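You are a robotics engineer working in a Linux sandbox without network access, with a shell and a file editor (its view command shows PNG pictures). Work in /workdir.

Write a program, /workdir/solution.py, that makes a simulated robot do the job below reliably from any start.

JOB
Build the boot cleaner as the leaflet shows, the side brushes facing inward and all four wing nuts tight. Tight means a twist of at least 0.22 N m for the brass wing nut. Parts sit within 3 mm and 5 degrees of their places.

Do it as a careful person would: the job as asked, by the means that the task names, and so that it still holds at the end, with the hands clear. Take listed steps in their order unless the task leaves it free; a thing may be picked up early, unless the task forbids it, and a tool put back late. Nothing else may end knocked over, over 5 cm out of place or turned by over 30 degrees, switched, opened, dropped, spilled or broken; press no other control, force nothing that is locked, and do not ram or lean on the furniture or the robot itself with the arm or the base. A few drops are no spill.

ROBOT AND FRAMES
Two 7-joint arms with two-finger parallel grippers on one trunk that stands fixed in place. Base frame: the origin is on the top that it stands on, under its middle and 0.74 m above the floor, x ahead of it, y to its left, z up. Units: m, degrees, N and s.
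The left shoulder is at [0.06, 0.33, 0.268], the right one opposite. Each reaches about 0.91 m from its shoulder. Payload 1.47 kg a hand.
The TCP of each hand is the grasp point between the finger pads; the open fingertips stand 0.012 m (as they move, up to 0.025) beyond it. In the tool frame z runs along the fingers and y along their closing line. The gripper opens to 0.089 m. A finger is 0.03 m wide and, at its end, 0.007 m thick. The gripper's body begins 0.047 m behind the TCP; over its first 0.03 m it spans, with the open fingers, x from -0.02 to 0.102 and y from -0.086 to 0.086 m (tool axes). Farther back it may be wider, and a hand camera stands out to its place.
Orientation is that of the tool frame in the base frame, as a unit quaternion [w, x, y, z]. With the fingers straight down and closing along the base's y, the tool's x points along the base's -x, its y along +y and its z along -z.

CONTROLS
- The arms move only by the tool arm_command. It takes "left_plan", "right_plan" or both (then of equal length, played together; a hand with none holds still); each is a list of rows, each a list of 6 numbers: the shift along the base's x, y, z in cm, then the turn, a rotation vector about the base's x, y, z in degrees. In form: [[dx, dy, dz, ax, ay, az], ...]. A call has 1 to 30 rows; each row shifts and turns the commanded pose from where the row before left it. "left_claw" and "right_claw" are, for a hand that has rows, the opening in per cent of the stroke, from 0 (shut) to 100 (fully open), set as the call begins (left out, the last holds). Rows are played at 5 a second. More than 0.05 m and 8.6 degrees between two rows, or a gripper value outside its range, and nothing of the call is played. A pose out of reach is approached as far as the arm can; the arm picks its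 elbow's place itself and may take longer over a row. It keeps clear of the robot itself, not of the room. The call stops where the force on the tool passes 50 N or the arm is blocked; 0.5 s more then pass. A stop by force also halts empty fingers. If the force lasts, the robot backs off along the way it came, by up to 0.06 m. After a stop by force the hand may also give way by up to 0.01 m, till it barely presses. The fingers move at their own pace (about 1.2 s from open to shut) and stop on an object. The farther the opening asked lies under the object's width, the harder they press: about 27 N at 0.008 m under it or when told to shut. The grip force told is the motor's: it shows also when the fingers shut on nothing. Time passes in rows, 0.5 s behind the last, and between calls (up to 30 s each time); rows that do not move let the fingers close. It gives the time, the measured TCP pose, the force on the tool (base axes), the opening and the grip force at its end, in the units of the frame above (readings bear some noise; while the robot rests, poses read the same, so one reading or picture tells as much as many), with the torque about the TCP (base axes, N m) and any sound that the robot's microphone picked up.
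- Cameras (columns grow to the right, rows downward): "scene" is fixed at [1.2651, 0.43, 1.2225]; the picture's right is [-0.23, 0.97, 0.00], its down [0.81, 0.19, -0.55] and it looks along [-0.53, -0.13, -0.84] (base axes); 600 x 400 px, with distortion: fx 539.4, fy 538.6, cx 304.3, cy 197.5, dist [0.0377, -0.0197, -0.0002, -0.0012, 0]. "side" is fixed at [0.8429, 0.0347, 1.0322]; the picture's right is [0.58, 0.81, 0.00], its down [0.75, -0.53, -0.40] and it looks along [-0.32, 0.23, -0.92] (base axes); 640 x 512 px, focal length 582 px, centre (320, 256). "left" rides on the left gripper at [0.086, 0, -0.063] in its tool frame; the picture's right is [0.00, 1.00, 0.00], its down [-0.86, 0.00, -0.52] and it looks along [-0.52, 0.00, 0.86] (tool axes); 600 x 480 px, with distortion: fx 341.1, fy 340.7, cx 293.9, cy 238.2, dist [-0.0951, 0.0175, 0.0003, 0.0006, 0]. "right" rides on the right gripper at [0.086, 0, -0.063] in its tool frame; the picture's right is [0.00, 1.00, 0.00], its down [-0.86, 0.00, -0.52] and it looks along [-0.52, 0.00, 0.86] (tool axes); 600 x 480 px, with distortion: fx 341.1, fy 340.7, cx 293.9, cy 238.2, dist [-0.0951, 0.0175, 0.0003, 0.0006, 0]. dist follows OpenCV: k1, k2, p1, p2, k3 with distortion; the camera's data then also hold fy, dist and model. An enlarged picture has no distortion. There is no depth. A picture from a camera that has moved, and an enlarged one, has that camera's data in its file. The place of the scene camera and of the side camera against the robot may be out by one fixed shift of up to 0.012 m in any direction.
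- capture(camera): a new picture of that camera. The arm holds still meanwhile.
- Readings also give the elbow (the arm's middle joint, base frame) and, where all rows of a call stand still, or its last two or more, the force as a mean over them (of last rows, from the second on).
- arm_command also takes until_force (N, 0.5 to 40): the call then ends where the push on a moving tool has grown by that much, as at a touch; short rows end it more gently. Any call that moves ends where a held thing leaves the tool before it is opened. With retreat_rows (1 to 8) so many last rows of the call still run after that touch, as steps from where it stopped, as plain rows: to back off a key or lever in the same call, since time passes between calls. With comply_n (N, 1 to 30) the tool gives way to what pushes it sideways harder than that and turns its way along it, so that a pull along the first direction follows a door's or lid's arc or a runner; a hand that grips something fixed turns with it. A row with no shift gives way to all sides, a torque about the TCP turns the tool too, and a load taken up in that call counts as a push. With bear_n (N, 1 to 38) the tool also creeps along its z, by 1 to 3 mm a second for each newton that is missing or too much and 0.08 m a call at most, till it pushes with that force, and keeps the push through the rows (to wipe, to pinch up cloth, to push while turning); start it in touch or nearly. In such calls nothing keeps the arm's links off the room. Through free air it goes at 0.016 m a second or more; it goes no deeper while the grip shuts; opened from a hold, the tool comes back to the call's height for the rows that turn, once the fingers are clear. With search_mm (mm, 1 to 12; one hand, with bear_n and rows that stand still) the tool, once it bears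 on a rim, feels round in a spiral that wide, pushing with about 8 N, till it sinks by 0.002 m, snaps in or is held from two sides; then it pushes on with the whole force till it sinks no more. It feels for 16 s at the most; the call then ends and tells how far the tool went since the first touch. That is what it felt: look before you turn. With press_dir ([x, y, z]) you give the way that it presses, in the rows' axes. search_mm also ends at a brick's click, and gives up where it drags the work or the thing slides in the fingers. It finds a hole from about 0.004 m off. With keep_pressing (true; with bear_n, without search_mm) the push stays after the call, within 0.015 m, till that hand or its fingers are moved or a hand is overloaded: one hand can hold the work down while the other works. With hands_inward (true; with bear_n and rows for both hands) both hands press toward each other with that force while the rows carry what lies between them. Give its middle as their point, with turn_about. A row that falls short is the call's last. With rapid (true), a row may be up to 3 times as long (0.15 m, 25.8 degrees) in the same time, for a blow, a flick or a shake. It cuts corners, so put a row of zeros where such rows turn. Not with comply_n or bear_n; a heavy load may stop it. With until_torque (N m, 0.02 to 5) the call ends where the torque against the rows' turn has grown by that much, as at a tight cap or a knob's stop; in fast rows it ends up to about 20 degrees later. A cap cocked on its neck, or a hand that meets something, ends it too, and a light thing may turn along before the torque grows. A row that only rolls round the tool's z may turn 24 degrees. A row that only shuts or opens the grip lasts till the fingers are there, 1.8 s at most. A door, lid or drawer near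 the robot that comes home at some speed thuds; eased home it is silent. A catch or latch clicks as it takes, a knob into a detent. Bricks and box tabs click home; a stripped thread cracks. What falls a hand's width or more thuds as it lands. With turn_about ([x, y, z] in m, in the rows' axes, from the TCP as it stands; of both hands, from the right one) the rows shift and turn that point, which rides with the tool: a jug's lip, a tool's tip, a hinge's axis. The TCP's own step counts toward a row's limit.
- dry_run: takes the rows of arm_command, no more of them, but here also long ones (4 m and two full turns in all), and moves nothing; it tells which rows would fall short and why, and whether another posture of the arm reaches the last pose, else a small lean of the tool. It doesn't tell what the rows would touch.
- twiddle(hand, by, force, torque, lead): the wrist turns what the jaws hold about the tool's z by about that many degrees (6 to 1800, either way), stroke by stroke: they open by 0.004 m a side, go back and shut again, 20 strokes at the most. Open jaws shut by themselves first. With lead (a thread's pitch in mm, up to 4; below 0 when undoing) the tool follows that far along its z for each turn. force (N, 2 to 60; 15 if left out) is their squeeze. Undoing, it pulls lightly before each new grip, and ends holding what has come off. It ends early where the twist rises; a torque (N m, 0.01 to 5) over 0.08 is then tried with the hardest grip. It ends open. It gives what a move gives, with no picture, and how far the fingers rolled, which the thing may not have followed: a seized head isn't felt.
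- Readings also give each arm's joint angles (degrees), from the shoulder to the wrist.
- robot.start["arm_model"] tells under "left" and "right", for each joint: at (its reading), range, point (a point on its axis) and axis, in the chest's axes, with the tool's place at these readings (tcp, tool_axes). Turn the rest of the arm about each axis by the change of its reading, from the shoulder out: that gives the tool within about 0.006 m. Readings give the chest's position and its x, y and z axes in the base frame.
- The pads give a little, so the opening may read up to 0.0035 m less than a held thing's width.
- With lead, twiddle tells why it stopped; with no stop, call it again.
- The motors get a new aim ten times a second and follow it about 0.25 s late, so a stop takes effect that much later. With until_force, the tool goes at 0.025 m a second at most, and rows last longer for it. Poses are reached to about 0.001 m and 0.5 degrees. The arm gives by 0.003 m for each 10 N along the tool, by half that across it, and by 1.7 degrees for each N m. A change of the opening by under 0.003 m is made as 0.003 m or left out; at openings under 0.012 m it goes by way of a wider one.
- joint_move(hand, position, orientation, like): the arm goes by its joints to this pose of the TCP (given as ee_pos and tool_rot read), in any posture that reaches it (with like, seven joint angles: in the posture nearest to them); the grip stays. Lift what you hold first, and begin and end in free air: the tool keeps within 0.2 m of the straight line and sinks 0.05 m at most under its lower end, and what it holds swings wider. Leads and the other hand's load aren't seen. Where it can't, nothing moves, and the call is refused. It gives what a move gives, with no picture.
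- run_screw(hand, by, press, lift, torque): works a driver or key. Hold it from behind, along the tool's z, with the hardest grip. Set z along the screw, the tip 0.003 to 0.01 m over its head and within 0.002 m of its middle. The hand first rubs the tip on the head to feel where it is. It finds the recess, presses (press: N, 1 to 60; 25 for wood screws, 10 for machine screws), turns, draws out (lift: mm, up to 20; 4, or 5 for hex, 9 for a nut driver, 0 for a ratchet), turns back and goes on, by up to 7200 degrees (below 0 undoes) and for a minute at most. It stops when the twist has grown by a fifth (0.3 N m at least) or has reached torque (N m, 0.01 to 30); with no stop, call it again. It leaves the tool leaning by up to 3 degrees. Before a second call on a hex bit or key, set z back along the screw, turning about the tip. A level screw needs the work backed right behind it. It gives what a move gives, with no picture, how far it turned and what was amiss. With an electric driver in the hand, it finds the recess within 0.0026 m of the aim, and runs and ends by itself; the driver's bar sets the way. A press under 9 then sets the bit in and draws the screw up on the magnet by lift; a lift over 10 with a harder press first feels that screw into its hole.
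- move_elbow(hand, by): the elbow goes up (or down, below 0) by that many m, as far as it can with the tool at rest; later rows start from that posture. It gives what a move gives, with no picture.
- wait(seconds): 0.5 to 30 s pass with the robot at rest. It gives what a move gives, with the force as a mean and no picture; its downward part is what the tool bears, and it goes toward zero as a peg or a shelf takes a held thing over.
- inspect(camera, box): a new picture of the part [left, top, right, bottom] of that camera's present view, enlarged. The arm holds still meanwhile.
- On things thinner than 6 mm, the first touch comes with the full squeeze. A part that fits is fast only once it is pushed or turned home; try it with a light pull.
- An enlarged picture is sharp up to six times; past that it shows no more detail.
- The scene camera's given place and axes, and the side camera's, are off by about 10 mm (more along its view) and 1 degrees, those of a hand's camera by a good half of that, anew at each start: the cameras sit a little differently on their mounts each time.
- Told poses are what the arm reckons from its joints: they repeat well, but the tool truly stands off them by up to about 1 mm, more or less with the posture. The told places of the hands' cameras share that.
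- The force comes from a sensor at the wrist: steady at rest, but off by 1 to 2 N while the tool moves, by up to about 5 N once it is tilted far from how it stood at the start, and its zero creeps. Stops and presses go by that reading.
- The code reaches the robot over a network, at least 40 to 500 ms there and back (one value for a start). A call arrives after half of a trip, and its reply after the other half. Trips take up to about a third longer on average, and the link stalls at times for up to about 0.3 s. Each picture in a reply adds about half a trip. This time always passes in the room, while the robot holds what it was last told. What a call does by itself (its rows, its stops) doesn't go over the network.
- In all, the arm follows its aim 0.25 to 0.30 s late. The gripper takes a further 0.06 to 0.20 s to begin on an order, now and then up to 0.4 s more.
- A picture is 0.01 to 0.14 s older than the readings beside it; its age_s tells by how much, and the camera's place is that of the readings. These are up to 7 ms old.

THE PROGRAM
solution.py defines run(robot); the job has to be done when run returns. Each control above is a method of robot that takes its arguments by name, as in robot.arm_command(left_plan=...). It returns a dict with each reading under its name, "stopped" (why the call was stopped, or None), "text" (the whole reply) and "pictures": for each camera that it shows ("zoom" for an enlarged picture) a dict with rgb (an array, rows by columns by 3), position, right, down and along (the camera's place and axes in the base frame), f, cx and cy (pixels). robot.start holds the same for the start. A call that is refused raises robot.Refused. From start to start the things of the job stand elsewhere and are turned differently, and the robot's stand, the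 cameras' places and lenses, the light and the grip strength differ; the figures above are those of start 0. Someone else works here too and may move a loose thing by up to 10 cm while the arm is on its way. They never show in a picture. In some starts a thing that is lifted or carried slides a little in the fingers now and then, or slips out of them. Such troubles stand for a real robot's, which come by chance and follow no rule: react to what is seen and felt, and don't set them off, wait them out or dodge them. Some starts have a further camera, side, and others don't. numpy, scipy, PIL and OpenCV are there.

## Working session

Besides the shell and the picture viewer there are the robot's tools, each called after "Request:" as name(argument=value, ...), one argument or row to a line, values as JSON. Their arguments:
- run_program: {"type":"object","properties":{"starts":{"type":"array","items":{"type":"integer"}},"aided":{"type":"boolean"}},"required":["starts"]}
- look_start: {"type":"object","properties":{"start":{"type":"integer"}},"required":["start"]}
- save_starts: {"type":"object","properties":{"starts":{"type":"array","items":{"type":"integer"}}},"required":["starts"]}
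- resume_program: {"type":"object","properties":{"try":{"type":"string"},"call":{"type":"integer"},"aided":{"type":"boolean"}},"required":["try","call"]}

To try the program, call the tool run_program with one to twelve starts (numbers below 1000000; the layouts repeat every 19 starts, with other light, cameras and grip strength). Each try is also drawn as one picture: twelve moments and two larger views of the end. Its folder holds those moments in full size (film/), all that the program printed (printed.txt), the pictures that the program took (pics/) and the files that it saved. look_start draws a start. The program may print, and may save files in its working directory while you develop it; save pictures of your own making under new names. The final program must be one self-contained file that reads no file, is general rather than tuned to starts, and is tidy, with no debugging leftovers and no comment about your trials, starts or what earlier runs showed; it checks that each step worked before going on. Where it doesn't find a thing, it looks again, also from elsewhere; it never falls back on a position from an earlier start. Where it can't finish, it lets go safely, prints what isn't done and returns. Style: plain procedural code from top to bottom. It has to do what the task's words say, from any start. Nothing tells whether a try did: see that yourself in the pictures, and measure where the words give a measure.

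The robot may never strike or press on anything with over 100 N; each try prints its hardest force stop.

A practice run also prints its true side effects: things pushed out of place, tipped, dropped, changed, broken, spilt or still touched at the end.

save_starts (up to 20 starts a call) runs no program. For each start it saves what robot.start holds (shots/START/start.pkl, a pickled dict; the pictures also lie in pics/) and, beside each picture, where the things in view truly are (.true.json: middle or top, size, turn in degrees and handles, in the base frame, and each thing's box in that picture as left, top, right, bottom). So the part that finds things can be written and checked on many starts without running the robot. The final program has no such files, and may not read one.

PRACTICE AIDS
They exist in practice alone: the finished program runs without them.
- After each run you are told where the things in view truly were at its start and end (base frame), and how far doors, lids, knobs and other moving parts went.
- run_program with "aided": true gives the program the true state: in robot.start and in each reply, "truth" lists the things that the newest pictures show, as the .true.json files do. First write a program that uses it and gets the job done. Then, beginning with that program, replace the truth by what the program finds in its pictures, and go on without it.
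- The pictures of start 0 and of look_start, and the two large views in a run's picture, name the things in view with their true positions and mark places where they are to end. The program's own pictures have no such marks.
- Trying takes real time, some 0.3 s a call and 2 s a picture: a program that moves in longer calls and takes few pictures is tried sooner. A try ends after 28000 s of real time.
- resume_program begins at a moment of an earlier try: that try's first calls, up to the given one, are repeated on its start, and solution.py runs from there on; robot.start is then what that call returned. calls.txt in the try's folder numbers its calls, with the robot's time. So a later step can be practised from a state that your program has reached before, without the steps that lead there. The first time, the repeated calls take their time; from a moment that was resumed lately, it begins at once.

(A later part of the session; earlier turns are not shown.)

Request:
run_program(
  starts=[0,1,2,3,4,5,6,7,8,9,10,11],
  aided=true,
)

```text
start 0: the program ran to its end; ended at 1196 s after 762 calls; force stops 0; side effects: none; picture: runs/017_start0/film.png
truly, at the start (base frame, m): sole brush middle [0.315, 0.223, 0.03], turned 45.0 degrees; sole brush middle [0.271, 0.179, 0.03], turned 45.0 degrees; sole brush middle [0.583, 0.491, 0.03], turned 45.0 degrees; sole brush middle [0.627, 0.535, 0.03], turned 45.0 degrees; side brush middle [0.22, 0.128, 0.029], turned 45.0 degrees; top rail middle [0.172, 0.08, 0.021], turned 45.0 degrees; side brush middle [0.678, 0.586, 0.029], turned -135.0 degrees; top rail middle [0.726, 0.634, 0.021], turned 45.0 degrees; spacer sleeve middle [0.532, 0.223, 0.034], turned -149.0 degrees; spacer sleeve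 middle [0.368, 0.06, 0.034], turned 0.0 degrees; spacer sleeve middle [0.6, 0.308, 0.034], turned 87.0 degrees; spacer sleeve middle [0.707, 0.472, 0.034], turned 39.0 degrees; brass wing nut middle [0.667, 0.29, 0.017], turned 155.0 degrees; brass wing nut middle [0.618, 0.243, 0.017], turned -153.0 degrees; brass wing nut middle [0.706, 0.348, 0.017], turned 13.0 degrees; brass wing nut middle [0.479, 0.101, 0.017], turned -141.0 degrees
truly, at the end (base frame, m): sole brush middle [0.444, 0.329, 0.038], turned 45.0 degrees; sole brush middle [0.408, 0.294, 0.038], turned 45.0 degrees; sole brush middle [0.478, 0.364, 0.038], turned 45.0 degrees; sole brush middle [0.514, 0.399, 0.038], turned 45.0 degrees; side brush middle [0.22, 0.128, 0.029], turned 45.0 degrees; top rail middle [0.172, 0.08, 0.021], turned 45.0 degrees; side brush middle [0.678, 0.586, 0.029], turned -135.0 degrees; top rail middle [0.726, 0.634, 0.021], turned 45.0 degrees; spacer sleeve middle [0.412, 0.227, 0.042], turned -145.0 degrees; spacer sleeve middle [0.342, 0.298, 0.042], turned 43.0 degrees; spacer sleeve middle [0.578, 0.395, 0.042], turned 102.0 degrees; spacer sleeve middle [0.508, 0.465, 0.042], turned 36.0 degrees; brass wing nut middle [0.667, 0.29, 0.017], turned 155.0 degrees; brass wing nut middle [0.618, 0.243, 0.017], turned -153.0 degrees; brass wing nut middle [0.706, 0.348, 0.017], turned 13.0 degrees; brass wing nut middle [0.479, 0.101, 0.017], turned -141.0 degrees
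Not done: 1 x sleeve and the steps after it.
calls 762 time 1196.4 cpu 202

start 1: the program ran to its end; ended at 1555 s after 975 calls; force stops 2, the hardest at 50 N; side effects: none; picture: runs/017_start1/film.png
truly, at the start (base frame, m): sole brush middle [0.385, 0.223, 0.03], turned 45.0 degrees; sole brush middle [0.342, 0.179, 0.03], turned 45.0 degrees; sole brush middle [0.654, 0.491, 0.03], turned 45.0 degrees; sole brush middle [0.698, 0.535, 0.03], turned 45.0 degrees; side brush middle [0.291, 0.128, 0.029], turned 45.0 degrees; top rail middle [0.243, 0.08, 0.021], turned 45.0 degrees; side brush middle [0.749, 0.586, 0.029], turned -135.0 degrees; top rail middle [0.797, 0.634, 0.021], turned 45.0 degrees; spacer sleeve middle [0.421, 0.091, 0.034], turned 37.0 degrees; spacer sleeve middle [0.385, 0.031, 0.034], turned 44.0 degrees; spacer sleeve middle [0.742, 0.403, 0.034], turned 91.0 degrees; spacer sleeve middle [0.808, 0.436, 0.034], turned 23.0 degrees; brass wing nut middle [0.683, 0.211, 0.009], turned 142.0 degrees; brass wing nut middle [0.644, 0.173, 0.008], turned -65.0 degrees; brass wing nut middle [0.702, 0.262, 0.017], turned 98.0 degrees; brass wing nut middle [0.541, 0.127, 0.017], turned 104.0 degrees
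truly, at the end (base frame, m): sole brush middle [0.583, 0.399, 0.038], turned 45.0 degrees; sole brush middle [0.477, 0.293, 0.038], turned -135.0 degrees; sole brush middle [0.547, 0.364, 0.038], turned 45.0 degrees; sole brush middle [0.511, 0.329, 0.038], turned 45.0 degrees; side brush middle [0.456, 0.272, 0.087], turned 45.0 degrees; top rail middle [0.446, 0.262, 0.111], turned 45.0 degrees; side brush middle [0.603, 0.42, 0.087], turned -135.0 degrees; top rail middle [0.613, 0.429, 0.111], turned 45.0 degrees; spacer sleeve middle [0.482, 0.228, 0.042], turned 58.0 degrees; spacer sleeve middle [0.411, 0.299, 0.042], turned 87.0 degrees; spacer sleeve middle [0.649, 0.394, 0.042], turned 103.0 degrees; spacer sleeve middle [0.577, 0.465, 0.042], turned 21.0 degrees; brass wing nut middle [0.648, 0.395, 0.126], turned 142.0 degrees; brass wing nut middle [0.632, 0.163, 0.008], turned -95.0 degrees; brass wing nut middle [0.481, 0.228, 0.126], turned 122.0 degrees; brass wing nut middle [0.578, 0.465, 0.126], turned 149.0 degrees
Not done: 4 x tightening a wing nut.
calls 975 time 1554.8 cpu 112

start 2: the program ran to its end; ended at 1873 s after 1115 calls; force stops 1, the hardest at 50 N; side effects: none; picture: runs/017_start2/film.png
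truly, at the start (base frame, m): sole brush middle [0.385, 0.223, 0.03], turned 45.0 degrees; sole brush middle [0.342, 0.179, 0.03], turned 45.0 degrees; sole brush middle [0.654, 0.491, 0.03], turned 45.0 degrees; sole brush middle [0.698, 0.535, 0.03], turned 45.0 degrees; side brush middle [0.291, 0.128, 0.029], turned 45.0 degrees; top rail middle [0.243, 0.08, 0.021], turned 45.0 degrees; side brush middle [0.853, 0.458, 0.029], turned 137.0 degrees; top rail middle [0.797, 0.634, 0.021], turned 45.0 degrees; spacer sleeve middle [0.476, 0.101, 0.034], turned -11.0 degrees; spacer sleeve middle [0.609, 0.26, 0.034], turned -88.0 degrees; spacer sleeve middle [0.58, 0.215, 0.034], turned 40.0 degrees; spacer sleeve middle [0.792, 0.486, 0.034], turned -124.0 degrees; brass wing nut middle [0.425, 0.013, 0.017], turned 40.0 degrees; brass wing nut middle [0.512, 0.063, 0.017], turned 43.0 degrees; brass wing nut middle [0.535, 0.144, 0.017], turned 165.0 degrees; brass wing nut middle [0.77, 0.385, 0.017], turned 51.0 degrees
truly, at the end (base frame, m): sole brush middle [0.513, 0.328, 0.038], turned 45.0 degrees; sole brush middle [0.478, 0.293, 0.038], turned 45.0 degrees; sole brush middle [0.549, 0.363, 0.038], turned 45.0 degrees; sole brush middle [0.584, 0.399, 0.038], turned 45.0 degrees; side brush middle [0.458, 0.272, 0.087], turned 45.0 degrees; top rail middle [0.447, 0.263, 0.111], turned 45.0 degrees; side brush middle [0.604, 0.42, 0.087], turned -135.0 degrees; top rail middle [0.614, 0.429, 0.111], turned 45.0 degrees; spacer sleeve middle [0.649, 0.394, 0.042], turned 41.0 degrees; spacer sleeve middle [0.483, 0.228, 0.042], turned -103.0 degrees; spacer sleeve middle [0.412, 0.298, 0.042], turned 42.0 degrees; spacer sleeve middle [0.579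, 0.464, 0.042], turned -107.0 degrees; brass wing nut middle [0.579, 0.465, 0.126], turned 148.0 degrees; brass wing nut middle [0.649, 0.394, 0.126], turned 124.0 degrees; brass wing nut middle [0.482, 0.228, 0.126], turned 122.0 degrees; brass wing nut middle [0.412, 0.298, 0.126], turned 131.0 degrees
Not done: 4 x tightening a wing nut.
calls 1115 time 1873.0 cpu 107

start 3: the program ran to its end; ended at 1623 s after 955 calls; force stops 0; side effects: none; picture: runs/017_start3/film.png
truly, at the start (base frame, m): sole brush middle [0.385, 0.223, 0.03], turned 45.0 degrees; sole brush middle [0.292, 0.207, 0.03], turned 48.0 degrees; sole brush middle [0.654, 0.491, 0.03], turned 45.0 degrees; sole brush middle [0.698, 0.535, 0.03], turned 45.0 degrees; side brush middle [0.291, 0.128, 0.029], turned 45.0 degrees; top rail middle [0.243, 0.08, 0.021], turned 45.0 degrees; side brush middle [0.706, 0.624, 0.029], turned -125.0 degrees; top rail middle [0.797, 0.634, 0.021], turned 45.0 degrees; spacer sleeve middle [0.559, 0.204, 0.034], turned 142.0 degrees; spacer sleeve middle [0.431, 0.053, 0.034], turned 88.0 degrees; spacer sleeve middle [0.742, 0.375, 0.034], turned 103.0 degrees; spacer sleeve middle [0.774, 0.453, 0.034], turned -153.0 degrees; brass wing nut middle [0.817, 0.389, 0.017], turned -157.0 degrees; brass wing nut middle [0.521, 0.085, 0.017], turned 173.0 degrees; brass wing nut middle [0.843, 0.435, 0.017], turned 165.0 degrees; brass wing nut middle [0.699, 0.273, 0.017], turned 47.0 degrees
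truly, at the end (base frame, m): sole brush middle [0.512, 0.329, 0.038], turned 45.0 degrees; sole brush middle [0.477, 0.293, 0.038], turned 45.0 degrees; sole brush middle [0.548, 0.364, 0.038], turned 45.0 degrees; sole brush middle [0.583, 0.399, 0.038], turned 45.0 degrees; side brush middle [0.457, 0.272, 0.087], turned 45.0 degrees; top rail middle [0.447, 0.262, 0.111], turned 45.0 degrees; side brush middle [0.604, 0.419, 0.087], turned -135.0 degrees; top rail middle [0.613, 0.429, 0.111], turned 45.0 degrees; spacer sleeve middle [0.481, 0.227, 0.042], turned 157.0 degrees; spacer sleeve middle [0.411, 0.299, 0.042], turned 102.0 degrees; spacer sleeve middle [0.649, 0.394, 0.042], turned 107.0 degrees; spacer sleeve middle [0.578, 0.464, 0.042], turned -140.0 degrees; brass wing nut middle [0.649, 0.394, 0.126], turned -39.0 degrees; brass wing nut middle [0.411, 0.298, 0.126], turned 130.0 degrees; brass wing nut middle [0.578, 0.465, 0.126], turned -48.0 degrees; brass wing nut middle [0.482, 0.228, 0.126], turned -58.0 degrees
Not done: 4 x tightening a wing nut.
calls 955 time 1623.0 cpu 94

start 4: the program ran to its end; ended at 565 s after 329 calls; force stops 0; side effects: none; picture: runs/017_start4/film.png
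truly, at the start (base frame, m): sole brush middle [0.297, 0.238, 0.03], turned -129.0 degrees; sole brush middle [0.271, 0.179, 0.03], turned 45.0 degrees; sole brush middle [0.583, 0.491, 0.03], turned 45.0 degrees; sole brush middle [0.627, 0.535, 0.03], turned 45.0 degrees; side brush middle [0.22, 0.128, 0.029], turned 45.0 degrees; top rail middle [0.172, 0.08, 0.021], turned 45.0 degrees; side brush middle [0.678, 0.586, 0.029], turned -135.0 degrees; top rail middle [0.726, 0.634, 0.021], turned 45.0 degrees; spacer sleeve middle [0.624, 0.335, 0.034], turned 87.0 degrees; spacer sleeve middle [0.328, 0.083, 0.034], turned 133.0 degrees; spacer sleeve middle [0.679, 0.396, 0.034], turned 45.0 degrees; spacer sleeve middle [0.73, 0.491, 0.034], turned -78.0 degrees; brass wing nut middle [0.573, 0.219, 0.017], turned 178.0 degrees; brass wing nut middle [0.368, -0.011, 0.017], turned 121.0 degrees; brass wing nut middle [0.473, 0.101, 0.017], turned 29.0 degrees; brass wing nut middle [0.528, 0.135, 0.01], turned -123.0 degrees
truly, at the end (base frame, m): sole brush middle [0.443, 0.329, 0.038], turned -135.0 degrees; sole brush middle [0.408, 0.294, 0.038], turned 45.0 degrees; sole brush middle [0.478, 0.364, 0.038], turned 45.0 degrees; sole brush middle [0.514, 0.399, 0.038], turned 45.0 degrees; side brush middle [0.22, 0.128, 0.029], turned 45.0 degrees; top rail middle [0.172, 0.08, 0.021], turned 45.0 degrees; side brush middle [0.678, 0.586, 0.029], turned -135.0 degrees; top rail middle [0.726, 0.634, 0.021], turned 45.0 degrees; spacer sleeve middle [0.579, 0.395, 0.042], turned 108.0 degrees; spacer sleeve middle [0.412, 0.228, 0.042], turned 173.0 degrees; spacer sleeve middle [0.508, 0.466, 0.042], turned 72.0 degrees; spacer sleeve middle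 [0.341, 0.298, 0.042], turned -92.0 degrees; brass wing nut middle [0.573, 0.22, 0.017], turned 178.0 degrees; brass wing nut middle [0.368, -0.011, 0.017], turned 121.0 degrees; brass wing nut middle [0.474, 0.101, 0.017], turned 29.0 degrees; brass wing nut middle [0.528, 0.135, 0.01], turned -123.0 degrees
Not done: 1 x sleeve and the steps after it.
calls 329 time 564.9 cpu 85

start 5: the program ran to its end; ended at 1704 s after 965 calls; force stops 0; side effects: none; picture: runs/017_start5/film.png
truly, at the start (base frame, m): sole brush middle [0.385, 0.223, 0.03], turned 45.0 degrees; sole brush middle [0.342, 0.179, 0.03], turned 45.0 degrees; sole brush middle [0.654, 0.491, 0.03], turned 45.0 degrees; sole brush middle [0.698, 0.535, 0.03], turned 45.0 degrees; side brush middle [0.291, 0.128, 0.029], turned 45.0 degrees; top rail middle [0.243, 0.08, 0.021], turned 45.0 degrees; side brush middle [0.749, 0.586, 0.029], turned -135.0 degrees; top rail middle [0.797, 0.634, 0.021], turned 45.0 degrees; spacer sleeve middle [0.5, 0.122, 0.034], turned 179.0 degrees; spacer sleeve middle [0.57, 0.216, 0.034], turned 129.0 degrees; spacer sleeve middle [0.679, 0.301, 0.034], turned 88.0 degrees; spacer sleeve middle [0.798, 0.477, 0.034], turned 102.0 degrees; brass wing nut middle [0.394, -0.002, 0.017], turned -161.0 degrees; brass wing nut middle [0.544, 0.163, 0.02], turned 45.0 degrees; brass wing nut middle [0.646, 0.167, 0.008], turned -38.0 degrees; brass wing nut middle [0.672, 0.219, 0.017], turned 91.0 degrees
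truly, at the end (base frame, m): sole brush middle [0.584, 0.4, 0.038], turned -136.0 degrees; sole brush middle [0.478, 0.294, 0.038], turned 45.0 degrees; sole brush middle [0.549, 0.364, 0.038], turned 45.0 degrees; sole brush middle [0.513, 0.33, 0.038], turned 45.0 degrees; side brush middle [0.458, 0.273, 0.087], turned 45.0 degrees; top rail middle [0.448, 0.263, 0.111], turned 45.0 degrees; side brush middle [0.604, 0.419, 0.087], turned -135.0 degrees; top rail middle [0.615, 0.43, 0.111], turned 45.0 degrees; spacer sleeve middle [0.412, 0.299, 0.042], turned -163.0 degrees; spacer sleeve middle [0.482, 0.228, 0.042], turned 123.0 degrees; spacer sleeve middle [0.579, 0.465, 0.042], turned 124.0 degrees; spacer sleeve middle [0.65, 0.395, 0.042], turned 123.0 degrees; brass wing nut middle [0.579, 0.465, 0.126], turned -29.0 degrees; brass wing nut middle [0.412, 0.299, 0.126], turned 130.0 degrees; brass wing nut middle [0.65, 0.394, 0.126], turned 140.0 degrees; brass wing nut middle [0.482, 0.228, 0.126], turned 120.0 degrees
Not done: 4 x tightening a wing nut.
calls 965 time 1703.6 cpu 86

start 6: the program ran to its end; ended at 1535 s after 880 calls; force stops 0; side effects: none; picture: runs/017_start6/film.png
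truly, at the start (base frame, m): sole brush middle [0.279, 0.187, 0.03], turned 45.0 degrees; sole brush middle [0.235, 0.144, 0.03], turned 45.0 degrees; sole brush middle [0.548, 0.456, 0.03], turned 45.0 degrees; sole brush middle [0.592, 0.5, 0.03], turned 45.0 degrees; side brush middle [0.185, 0.093, 0.029], turned 45.0 degrees; top rail middle [0.136, 0.045, 0.021], turned 45.0 degrees; side brush middle [0.643, 0.551, 0.029], turned -135.0 degrees; top rail middle [0.691, 0.599, 0.021], turned 45.0 degrees; spacer sleeve middle [0.39, 0.107, 0.034], turned -46.0 degrees; spacer sleeve middle [0.51, 0.203, 0.034], turned -59.0 degrees; spacer sleeve middle [0.636, 0.388, 0.034], turned -62.0 degrees; spacer sleeve middle [0.686, 0.403, 0.034], turned 45.0 degrees; brass wing nut middle [0.57, 0.187, 0.017], turned -179.0 degrees; brass wing nut middle [0.467, 0.132, 0.017], turned 133.0 degrees; brass wing nut middle [0.714, 0.441, 0.017], turned 161.0 degrees; brass wing nut middle [0.643, 0.262, 0.017], turned 149.0 degrees
truly, at the end (base frame, m): sole brush middle [0.407, 0.293, 0.038], turned 45.0 degrees; sole brush middle [0.372, 0.258, 0.038], turned 45.0 degrees; sole brush middle [0.442, 0.329, 0.038], turned 45.0 degrees; sole brush middle [0.478, 0.363, 0.038], turned 45.0 degrees; side brush middle [0.351, 0.237, 0.087], turned 45.0 degrees; top rail middle [0.341, 0.227, 0.111], turned 45.0 degrees; side brush middle [0.499, 0.384, 0.087], turned -135.0 degrees; top rail middle [0.508, 0.394, 0.111], turned 45.0 degrees; spacer sleeve middle [0.543, 0.359, 0.042], turned -18.0 degrees; spacer sleeve middle [0.376, 0.193, 0.042], turned -63.0 degrees; spacer sleeve middle [0.473, 0.43, 0.042], turned -51.0 degrees; spacer sleeve middle [0.306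, 0.264, 0.042], turned 49.0 degrees; brass wing nut middle [0.473, 0.43, 0.126], turned 147.0 degrees; brass wing nut middle [0.543, 0.359, 0.126], turned 137.0 degrees; brass wing nut middle [0.305, 0.263, 0.126], turned 118.0 degrees; brass wing nut middle [0.376, 0.193, 0.126], turned 110.0 degrees
Not done: 4 x tightening a wing nut.
calls 880 time 1534.5 cpu 72

start 7: the program ran to its end; ended at 1764 s after 915 calls; force stops 0; side effects: none; picture: runs/017_start7/film.png
truly, at the start (base frame, m): sole brush middle [0.385, 0.223, 0.03], turned 45.0 degrees; sole brush middle [0.342, 0.179, 0.03], turned 45.0 degrees; sole brush middle [0.654, 0.491, 0.03], turned 45.0 degrees; sole brush middle [0.698, 0.535, 0.03], turned 45.0 degrees; side brush middle [0.291, 0.128, 0.029], turned 45.0 degrees; top rail middle [0.243, 0.08, 0.021], turned 45.0 degrees; side brush middle [0.749, 0.586, 0.029], turned -135.0 degrees; top rail middle [0.797, 0.634, 0.021], turned 45.0 degrees; spacer sleeve middle [0.423, 0.088, 0.034], turned -176.0 degrees; spacer sleeve middle [0.392, 0.04, 0.034], turned -66.0 degrees; spacer sleeve middle [0.804, 0.482, 0.034], turned -17.0 degrees; spacer sleeve middle [0.699, 0.338, 0.034], turned -106.0 degrees; brass wing nut middle [0.461, 0.037, 0.017], turned -71.0 degrees; brass wing nut middle [0.544, 0.119, 0.017], turned -5.0 degrees; brass wing nut middle [0.684, 0.194, 0.011], turned -127.0 degrees; brass wing nut middle [0.619, 0.164, 0.017], turned -175.0 degrees
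truly, at the end (base frame, m): sole brush middle [0.512, 0.329, 0.038], turned 45.0 degrees; sole brush middle [0.477, 0.295, 0.038], turned 45.0 degrees; sole brush middle [0.547, 0.365, 0.038], turned 45.0 degrees; sole brush middle [0.583, 0.401, 0.038], turned 45.0 degrees; side brush middle [0.456, 0.273, 0.087], turned 45.0 degrees; top rail middle [0.446, 0.263, 0.111], turned 44.0 degrees; side brush middle [0.604, 0.421, 0.087], turned -135.0 degrees; top rail middle [0.613, 0.43, 0.111], turned 45.0 degrees; spacer sleeve middle [0.482, 0.229, 0.042], turned -166.0 degrees; spacer sleeve middle [0.411, 0.299, 0.042], turned -31.0 degrees; spacer sleeve middle [0.578, 0.466, 0.042], turned -26.0 degrees; spacer sleeve middle [0.649, 0.395, 0.042], turned -112.0 degrees; brass wing nut middle [0.577, 0.466, 0.126], turned 148.0 degrees; brass wing nut middle [0.41, 0.299, 0.126], turned 115.0 degrees; brass wing nut middle [0.648, 0.395, 0.126], turned -38.0 degrees; brass wing nut middle [0.481, 0.228, 0.126], turned -72.0 degrees
Not done: 4 x tightening a wing nut.
calls 915 time 1763.5 cpu 72

start 8: the program ran to its end; ended at 1236 s after 587 calls; force stops 0; side effects: none; picture: runs/017_start8/film.png
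truly, at the start (base frame, m): sole brush middle [0.385, 0.223, 0.03], turned 45.0 degrees; sole brush middle [0.342, 0.179, 0.03], turned 45.0 degrees; sole brush middle [0.654, 0.491, 0.03], turned 45.0 degrees; sole brush middle [0.698, 0.535, 0.03], turned 45.0 degrees; side brush middle [0.291, 0.128, 0.029], turned 45.0 degrees; top rail middle [0.243, 0.08, 0.021], turned 45.0 degrees; side brush middle [0.675, 0.637, 0.029], turned -136.0 degrees; top rail middle [0.797, 0.634, 0.021], turned 45.0 degrees; spacer sleeve middle [0.682, 0.31, 0.034], turned 109.0 degrees; spacer sleeve middle [0.397, 0.08, 0.034], turned 27.0 degrees; spacer sleeve middle [0.744, 0.372, 0.034], turned -29.0 degrees; spacer sleeve middle [0.796, 0.488, 0.034], turned -49.0 degrees; brass wing nut middle [0.377, -0.012, 0.017], turned 2.0 degrees; brass wing nut middle [0.753, 0.313, 0.017], turned -17.0 degrees; brass wing nut middle [0.714, 0.258, 0.017], turned -58.0 degrees; brass wing nut middle [0.826, 0.37, 0.017], turned 105.0 degrees
truly, at the end (base frame, m): sole brush middle [0.513, 0.329, 0.038], turned 45.0 degrees; sole brush middle [0.478, 0.294, 0.038], turned 45.0 degrees; sole brush middle [0.549, 0.363, 0.038], turned 45.0 degrees; sole brush middle [0.584, 0.399, 0.038], turned 45.0 degrees; side brush middle [0.457, 0.272, 0.087], turned 45.0 degrees; top rail middle [0.243, 0.08, 0.021], turned 45.0 degrees; side brush middle [0.675, 0.637, 0.029], turned -136.0 degrees; top rail middle [0.797, 0.634, 0.021], turned 45.0 degrees; spacer sleeve middle [0.649, 0.394, 0.042], turned 125.0 degrees; spacer sleeve middle [0.483, 0.228, 0.042], turned 44.0 degrees; spacer sleeve middle [0.578, 0.465, 0.042], turned -4.0 degrees; spacer sleeve middle [0.411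, 0.299, 0.042], turned -22.0 degrees; brass wing nut middle [0.377, -0.012, 0.017], turned 2.0 degrees; brass wing nut middle [0.753, 0.313, 0.017], turned -17.0 degrees; brass wing nut middle [0.714, 0.258, 0.017], turned -58.0 degrees; brass wing nut middle [0.826, 0.37, 0.017], turned 105.0 degrees
Not done: 1 x side brush and the steps after it.
calls 587 time 1235.9 cpu 406

start 9: the program ran to its end; ended at 1581 s after 936 calls; force stops 1, the hardest at 50 N; side effects: none; picture: runs/017_start9/film.png
truly, at the start (base frame, m): sole brush middle [0.385, 0.223, 0.03], turned 45.0 degrees; sole brush middle [0.342, 0.179, 0.03], turned 45.0 degrees; sole brush middle [0.654, 0.491, 0.03], turned 45.0 degrees; sole brush middle [0.698, 0.535, 0.03], turned 45.0 degrees; side brush middle [0.31, 0.12, 0.029], turned 51.0 degrees; top rail middle [0.243, 0.08, 0.021], turned 45.0 degrees; side brush middle [0.749, 0.586, 0.029], turned -135.0 degrees; top rail middle [0.797, 0.634, 0.021], turned 45.0 degrees; spacer sleeve middle [0.443, 0.107, 0.034], turned -66.0 degrees; spacer sleeve middle [0.4, 0.019, 0.034], turned -23.0 degrees; spacer sleeve middle [0.733, 0.408, 0.034], turned -69.0 degrees; spacer sleeve middle [0.792, 0.438, 0.034], turned 45.0 degrees; brass wing nut middle [0.772, 0.376, 0.017], turned -156.0 degrees; brass wing nut middle [0.742, 0.289, 0.017], turned 54.0 degrees; brass wing nut middle [0.463, 0.035, 0.017], turned -62.0 degrees; brass wing nut middle [0.648, 0.206, 0.017], turned -37.0 degrees
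truly, at the end (base frame, m): sole brush middle [0.514, 0.329, 0.038], turned 45.0 degrees; sole brush middle [0.478, 0.294, 0.038], turned 45.0 degrees; sole brush middle [0.549, 0.364, 0.038], turned 45.0 degrees; sole brush middle [0.584, 0.399, 0.038], turned 45.0 degrees; side brush middle [0.457, 0.272, 0.087], turned 45.0 degrees; top rail middle [0.447, 0.263, 0.111], turned 45.0 degrees; side brush middle [0.605, 0.42, 0.087], turned -135.0 degrees; top rail middle [0.615, 0.429, 0.111], turned 45.0 degrees; spacer sleeve middle [0.483, 0.228, 0.042], turned -64.0 degrees; spacer sleeve middle [0.412, 0.299, 0.042], turned 76.0 degrees; spacer sleeve middle [0.65, 0.393, 0.042], turned -52.0 degrees; spacer sleeve middle [0.579, 0.465, 0.042], turned 45.0 degrees; brass wing nut middle [0.65, 0.394, 0.126], turned 141.0 degrees; brass wing nut middle [0.412, 0.299, 0.126], turned 129.0 degrees; brass wing nut middle [0.579, 0.465, 0.126], turned 149.0 degrees; brass wing nut middle [0.482, 0.228, 0.126], turned 121.0 degrees
Not done: 4 x tightening a wing nut.
calls 936 time 1581.3 cpu 87

start 10: the program ran to its end; ended at 1705 s after 898 calls; force stops 0; side effects: none; picture: runs/017_start10/film.png
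truly, at the start (base frame, m): sole brush middle [0.385, 0.223, 0.03], turned 45.0 degrees; sole brush middle [0.342, 0.179, 0.03], turned 45.0 degrees; sole brush middle [0.654, 0.491, 0.03], turned 45.0 degrees; sole brush middle [0.698, 0.535, 0.03], turned 45.0 degrees; side brush middle [0.291, 0.128, 0.029], turned 45.0 degrees; top rail middle [0.243, 0.08, 0.021], turned 45.0 degrees; side brush middle [0.749, 0.586, 0.029], turned -135.0 degrees; top rail middle [0.797, 0.634, 0.021], turned 45.0 degrees; spacer sleeve middle [0.404, 0.041, 0.034], turned -149.0 degrees; spacer sleeve middle [0.44, 0.115, 0.034], turned 97.0 degrees; spacer sleeve middle [0.681, 0.343, 0.034], turned 162.0 degrees; spacer sleeve middle [0.766, 0.442, 0.034], turned 125.0 degrees; brass wing nut middle [0.67, 0.274, 0.017], turned 12.0 degrees; brass wing nut middle [0.535, 0.129, 0.017], turned 24.0 degrees; brass wing nut middle [0.841, 0.464, 0.017], turned -58.0 degrees; brass wing nut middle [0.749, 0.302, 0.017], turned -152.0 degrees
truly, at the end (base frame, m): sole brush middle [0.513, 0.328, 0.038], turned 45.0 degrees; sole brush middle [0.477, 0.293, 0.038], turned 45.0 degrees; sole brush middle [0.549, 0.363, 0.038], turned 45.0 degrees; sole brush middle [0.584, 0.399, 0.038], turned 45.0 degrees; side brush middle [0.457, 0.273, 0.087], turned 45.0 degrees; top rail middle [0.447, 0.262, 0.111], turned 45.0 degrees; side brush middle [0.604, 0.418, 0.087], turned -135.0 degrees; top rail middle [0.614, 0.429, 0.111], turned 45.0 degrees; spacer sleeve middle [0.411, 0.298, 0.042], turned -125.0 degrees; spacer sleeve middle [0.482, 0.227, 0.042], turned 106.0 degrees; spacer sleeve middle [0.649, 0.394, 0.042], turned -161.0 degrees; spacer sleeve middle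 [0.578, 0.465, 0.042], turned 153.0 degrees; brass wing nut middle [0.482, 0.227, 0.126], turned -58.0 degrees; brass wing nut middle [0.411, 0.298, 0.126], turned 128.0 degrees; brass wing nut middle [0.579, 0.465, 0.126], turned 150.0 degrees; brass wing nut middle [0.649, 0.394, 0.126], turned 141.0 degrees
Not done: 4 x tightening a wing nut.
calls 898 time 1704.8 cpu 75

start 11: the program ran to its end; ended at 1674 s after 880 calls; force stops 1, the hardest at 50 N; side effects: none; picture: runs/017_start11/film.png
truly, at the start (base frame, m): sole brush middle [0.375, 0.18, 0.03], turned 37.0 degrees; sole brush middle [0.271, 0.179, 0.03], turned 45.0 degrees; sole brush middle [0.583, 0.491, 0.03], turned 45.0 degrees; sole brush middle [0.627, 0.535, 0.03], turned 45.0 degrees; side brush middle [0.22, 0.128, 0.029], turned 45.0 degrees; top rail middle [0.172, 0.08, 0.021], turned 45.0 degrees; side brush middle [0.678, 0.586, 0.029], turned -135.0 degrees; top rail middle [0.726, 0.634, 0.021], turned 45.0 degrees; spacer sleeve middle [0.47, 0.175, 0.034], turned -123.0 degrees; spacer sleeve middle [0.324, 0.024, 0.034], turned 5.0 degrees; spacer sleeve middle [0.653, 0.397, 0.034], turned 50.0 degrees; spacer sleeve middle [0.539, 0.247, 0.034], turned -60.0 degrees; brass wing nut middle [0.427, 0.061, 0.017], turned -135.0 degrees; brass wing nut middle [0.258, -0.002, 0.017], turned -140.0 degrees; brass wing nut middle [0.616, 0.28, 0.017], turned 35.0 degrees; brass wing nut middle [0.705, 0.328, 0.017], turned -17.0 degrees
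truly, at the end (base frame, m): sole brush middle [0.441, 0.329, 0.038], turned 45.0 degrees; sole brush middle [0.406, 0.293, 0.038], turned 45.0 degrees; sole brush middle [0.478, 0.364, 0.038], turned 45.0 degrees; sole brush middle [0.513, 0.399, 0.038], turned 45.0 degrees; side brush middle [0.386, 0.273, 0.087], turned 45.0 degrees; top rail middle [0.376, 0.263, 0.111], turned 45.0 degrees; side brush middle [0.533, 0.42, 0.087], turned -136.0 degrees; top rail middle [0.543, 0.43, 0.111], turned 45.0 degrees; spacer sleeve middle [0.341, 0.299, 0.042], turned -115.0 degrees; spacer sleeve middle [0.508, 0.465, 0.042], turned 65.0 degrees; spacer sleeve middle [0.578, 0.394, 0.042], turned 54.0 degrees; spacer sleeve middle [0.411, 0.228, 0.042], turned -58.0 degrees; brass wing nut middle [0.411, 0.228, 0.126], turned 119.0 degrees; brass wing nut middle [0.341, 0.299, 0.126], turned 129.0 degrees; brass wing nut middle [0.578, 0.394, 0.126], turned 142.0 degrees; brass wing nut middle [0.508, 0.465, 0.126], turned 149.0 degrees
Not done: 4 x tightening a wing nut.
calls 880 time 1674.0 cpu 72
```

```bash
cd /workdir; ls runs/017_start3; grep -n "carry_out wing" runs/017_start3/dev.txt; awk '/carry_out wing/{f=1} f' runs/017_start3/dev.txt | cut -c1-170 | head -50; tail -30 runs/017_start3/calls.txt | cut -c1-200
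```

```text
calls.txt
dev.txt
film
film.png
log.pkl
pics
printed.txt
solution.py
322:[772 1372] carry_out wing nut True cpu27
[772 1372] carry_out wing nut True cpu27
[777 1379] sink 5 left 0.1 at [-118.    50.2  128.1] 
[779 1386]     torque ['tighten'] [-117.8   49.9  127.9] F [-0.8, 0.0, -1.5] M 0.14
[780 1388]     torque ['tighten'] [-117.8   49.9  127.9] F [-0.3, 0.4, -1.1] M 0.06
[781 1389]     torque ['tighten'] [-117.8   49.8  127.9] F [-0.1, 0.6, -1.7] M -0.1
[783 1391] tighten False 
[789 1398] sink 5 left -0.7 at [118.   49.1 127.3] 
[791 1405]     torque ['tighten'] [118.1  50.1 128.1] F [0.1, 0.4, -1.4] M 0.09
[792 1407]     torque ['tighten'] [118.1  50.1 128.1] F [-0.5, 0.6, -1.8] M 0.07
[793 1408]     torque ['tighten'] [118.1  49.8 128.1] F [0.0, 0.8, -2.0] M -0.12
[795 1410] tighten False 
[801 1417] sink 5 left 0.2 at [-117.9  -49.9  128.2] 
[803 1424]     torque ['tighten'] [-117.9  -50.   127.9] F [0.0, 0.8, -1.8] M 0.02
[804 1425]     torque ['tighten'] [-117.9  -50.2  127.9] F [0.0, 0.3, -1.6] M -0.15
[805 1426]     torque ['tighten'] [-117.9  -50.2  127.9] F [0.2, 0.3, -1.1] M -0.04
[807 1428] tighten False 
[813 1436] sink 5 left 0.4 at [118.2 -49.9 128.4] 
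[815 1443]     torque ['tighten'] [118.2 -50.1 128.1] F [0.1, 0.0, -1.7] M 0.06
[816 1444]     torque ['tighten'] [118.2 -50.2 128.1] F [0.5, 1.0, -1.7] M -0.05
[817 1446]     torque ['tighten'] [118.2 -50.4 128.1] F [0.7, 1.2, -1.7] M -0.1
[819 1448] tighten False 
[823 1456] sink 5 left -0.5 at [-117.3   49.9  127.5] 
[825 1458]     torque ['tighten'] [-117.5   49.9  127.3] F [0.4, 0.0, -1.5] M -0.05
[826 1460]     torque ['tighten'] [-117.5   49.8  127.3] F [-0.2, 0.7, -1.0] M -0.07
[827 1461]     torque ['tighten'] [-117.6   49.7  127.3] F [0.7, 0.5, -1.8] M -0.05
[829 1463] tighten False 
[836 1472] sink 5 left 0.2 at [117.5  50.3 128.2] 
[838 1475]     torque ['tighten'] [118.3  49.8 128.7] F [1.0, 0.8, -1.1] M -0.1
[839 1476]     torque ['tighten'] [118.2  49.6 128.7] F [0.6, 0.5, -1.7] M -0.14
[840 1477]     torque ['tighten'] [118.3  49.7 128.7] F [0.0, 0.5, -1.9] M -0.05
[842 1479] tighten False 
[847 1485] sink 5 left -0.0 at [-117.7  -49.7  128. ] 
[849 1488]     torque ['tighten'] [-118.1  -49.8  128.1] F [0.3, 0.7, -1.9] M -0.03
[850 1489]     torque ['tighten'] [-118.1  -49.9  128.1] F [0.5, 0.8, -1.5] M -0.07
[851 1490]     torque ['tighten'] [-118.2  -49.9  128.1] F [0.0, 0.7, -1.7] M -0.07
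[853 1492] tighten False 
[860 1500] sink 5 left 0.2 at [117.6 -50.2 128.2] 
[862 1502]     torque ['tighten'] [117.9 -50.3 128.2] F [0.5, 0.9, -1.8] M -0.12
[863 1504]     torque ['tighten'] [117.9 -50.2 128.2] F [1.1, 1.1, -1.9] M -0.08
[864 1505]     torque ['tighten'] [117.9 -50.2 128.2] F [0.7, 1.2, -2.1] M -0.07
[866 1507] tighten False 
[871 1513] sink 5 left -0.1 at [-118.4   50.2  127.9] 
[873 1516]     torque ['tighten'] [-117.9   50.1  127.9] F [1.6, 1.0, -1.7] M -0.01
[874 1517]     torque ['tighten'] [-117.8   50.2  127.9] F [0.9, 0.9, -1.2] M 0.0
[875 1518]     torque ['tighten'] [-117.9   50.1  127.9] F [1.1, 0.3, -2.0] M -0.05
[877 1520] tighten False 
[882 1528] sink 5 left -0.1 at [117.9  50.  127.9] 
[884 1531]     torque ['tighten'] [118.1  49.8 128.1] F [0.3, 0.5, -1.8] M -0.03
[885 1532]     torque ['tighten'] [118.1  49.8 128.1] F [0.6, 0.6, -1.4] M -0.06
[886 1533]     torque ['tighten'] [118.1  49.8 128.1] F [0.1, 0.5, -2.1] M 0.0
926 1585.3 s arm_command
927 1586.1 s arm_command
928 1587.8 s arm_command
929 1590.1 s arm_command
930 1591.1 s arm_command
931 1592.3 s arm_command
932 1593.3 s arm_command
933 1594.6 s arm_command
934 1595.5 s arm_command
935 1598.1 s arm_command
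936 1599.8 s arm_command
937 1600.7 s arm_command
938 1602.4 s arm_command
939 1603.8 s arm_command
940 1604.9 s arm_command
941 1606.0 s arm_command
942 1607.1 s arm_command
943 1608.6 s arm_command
944 1609.6 s arm_command
945 1611.7 s arm_command
946 1612.6 s arm_command
947 1613.5 s arm_command
948 1615.1 s arm_command
949 1616.4 s arm_command
950 1617.5 s arm_command
951 1618.5 s arm_command
952 1619.6 s arm_command
953 1620.9 s arm_command
954 1621.7 s arm_command
955 1623.0 s arm_command
```

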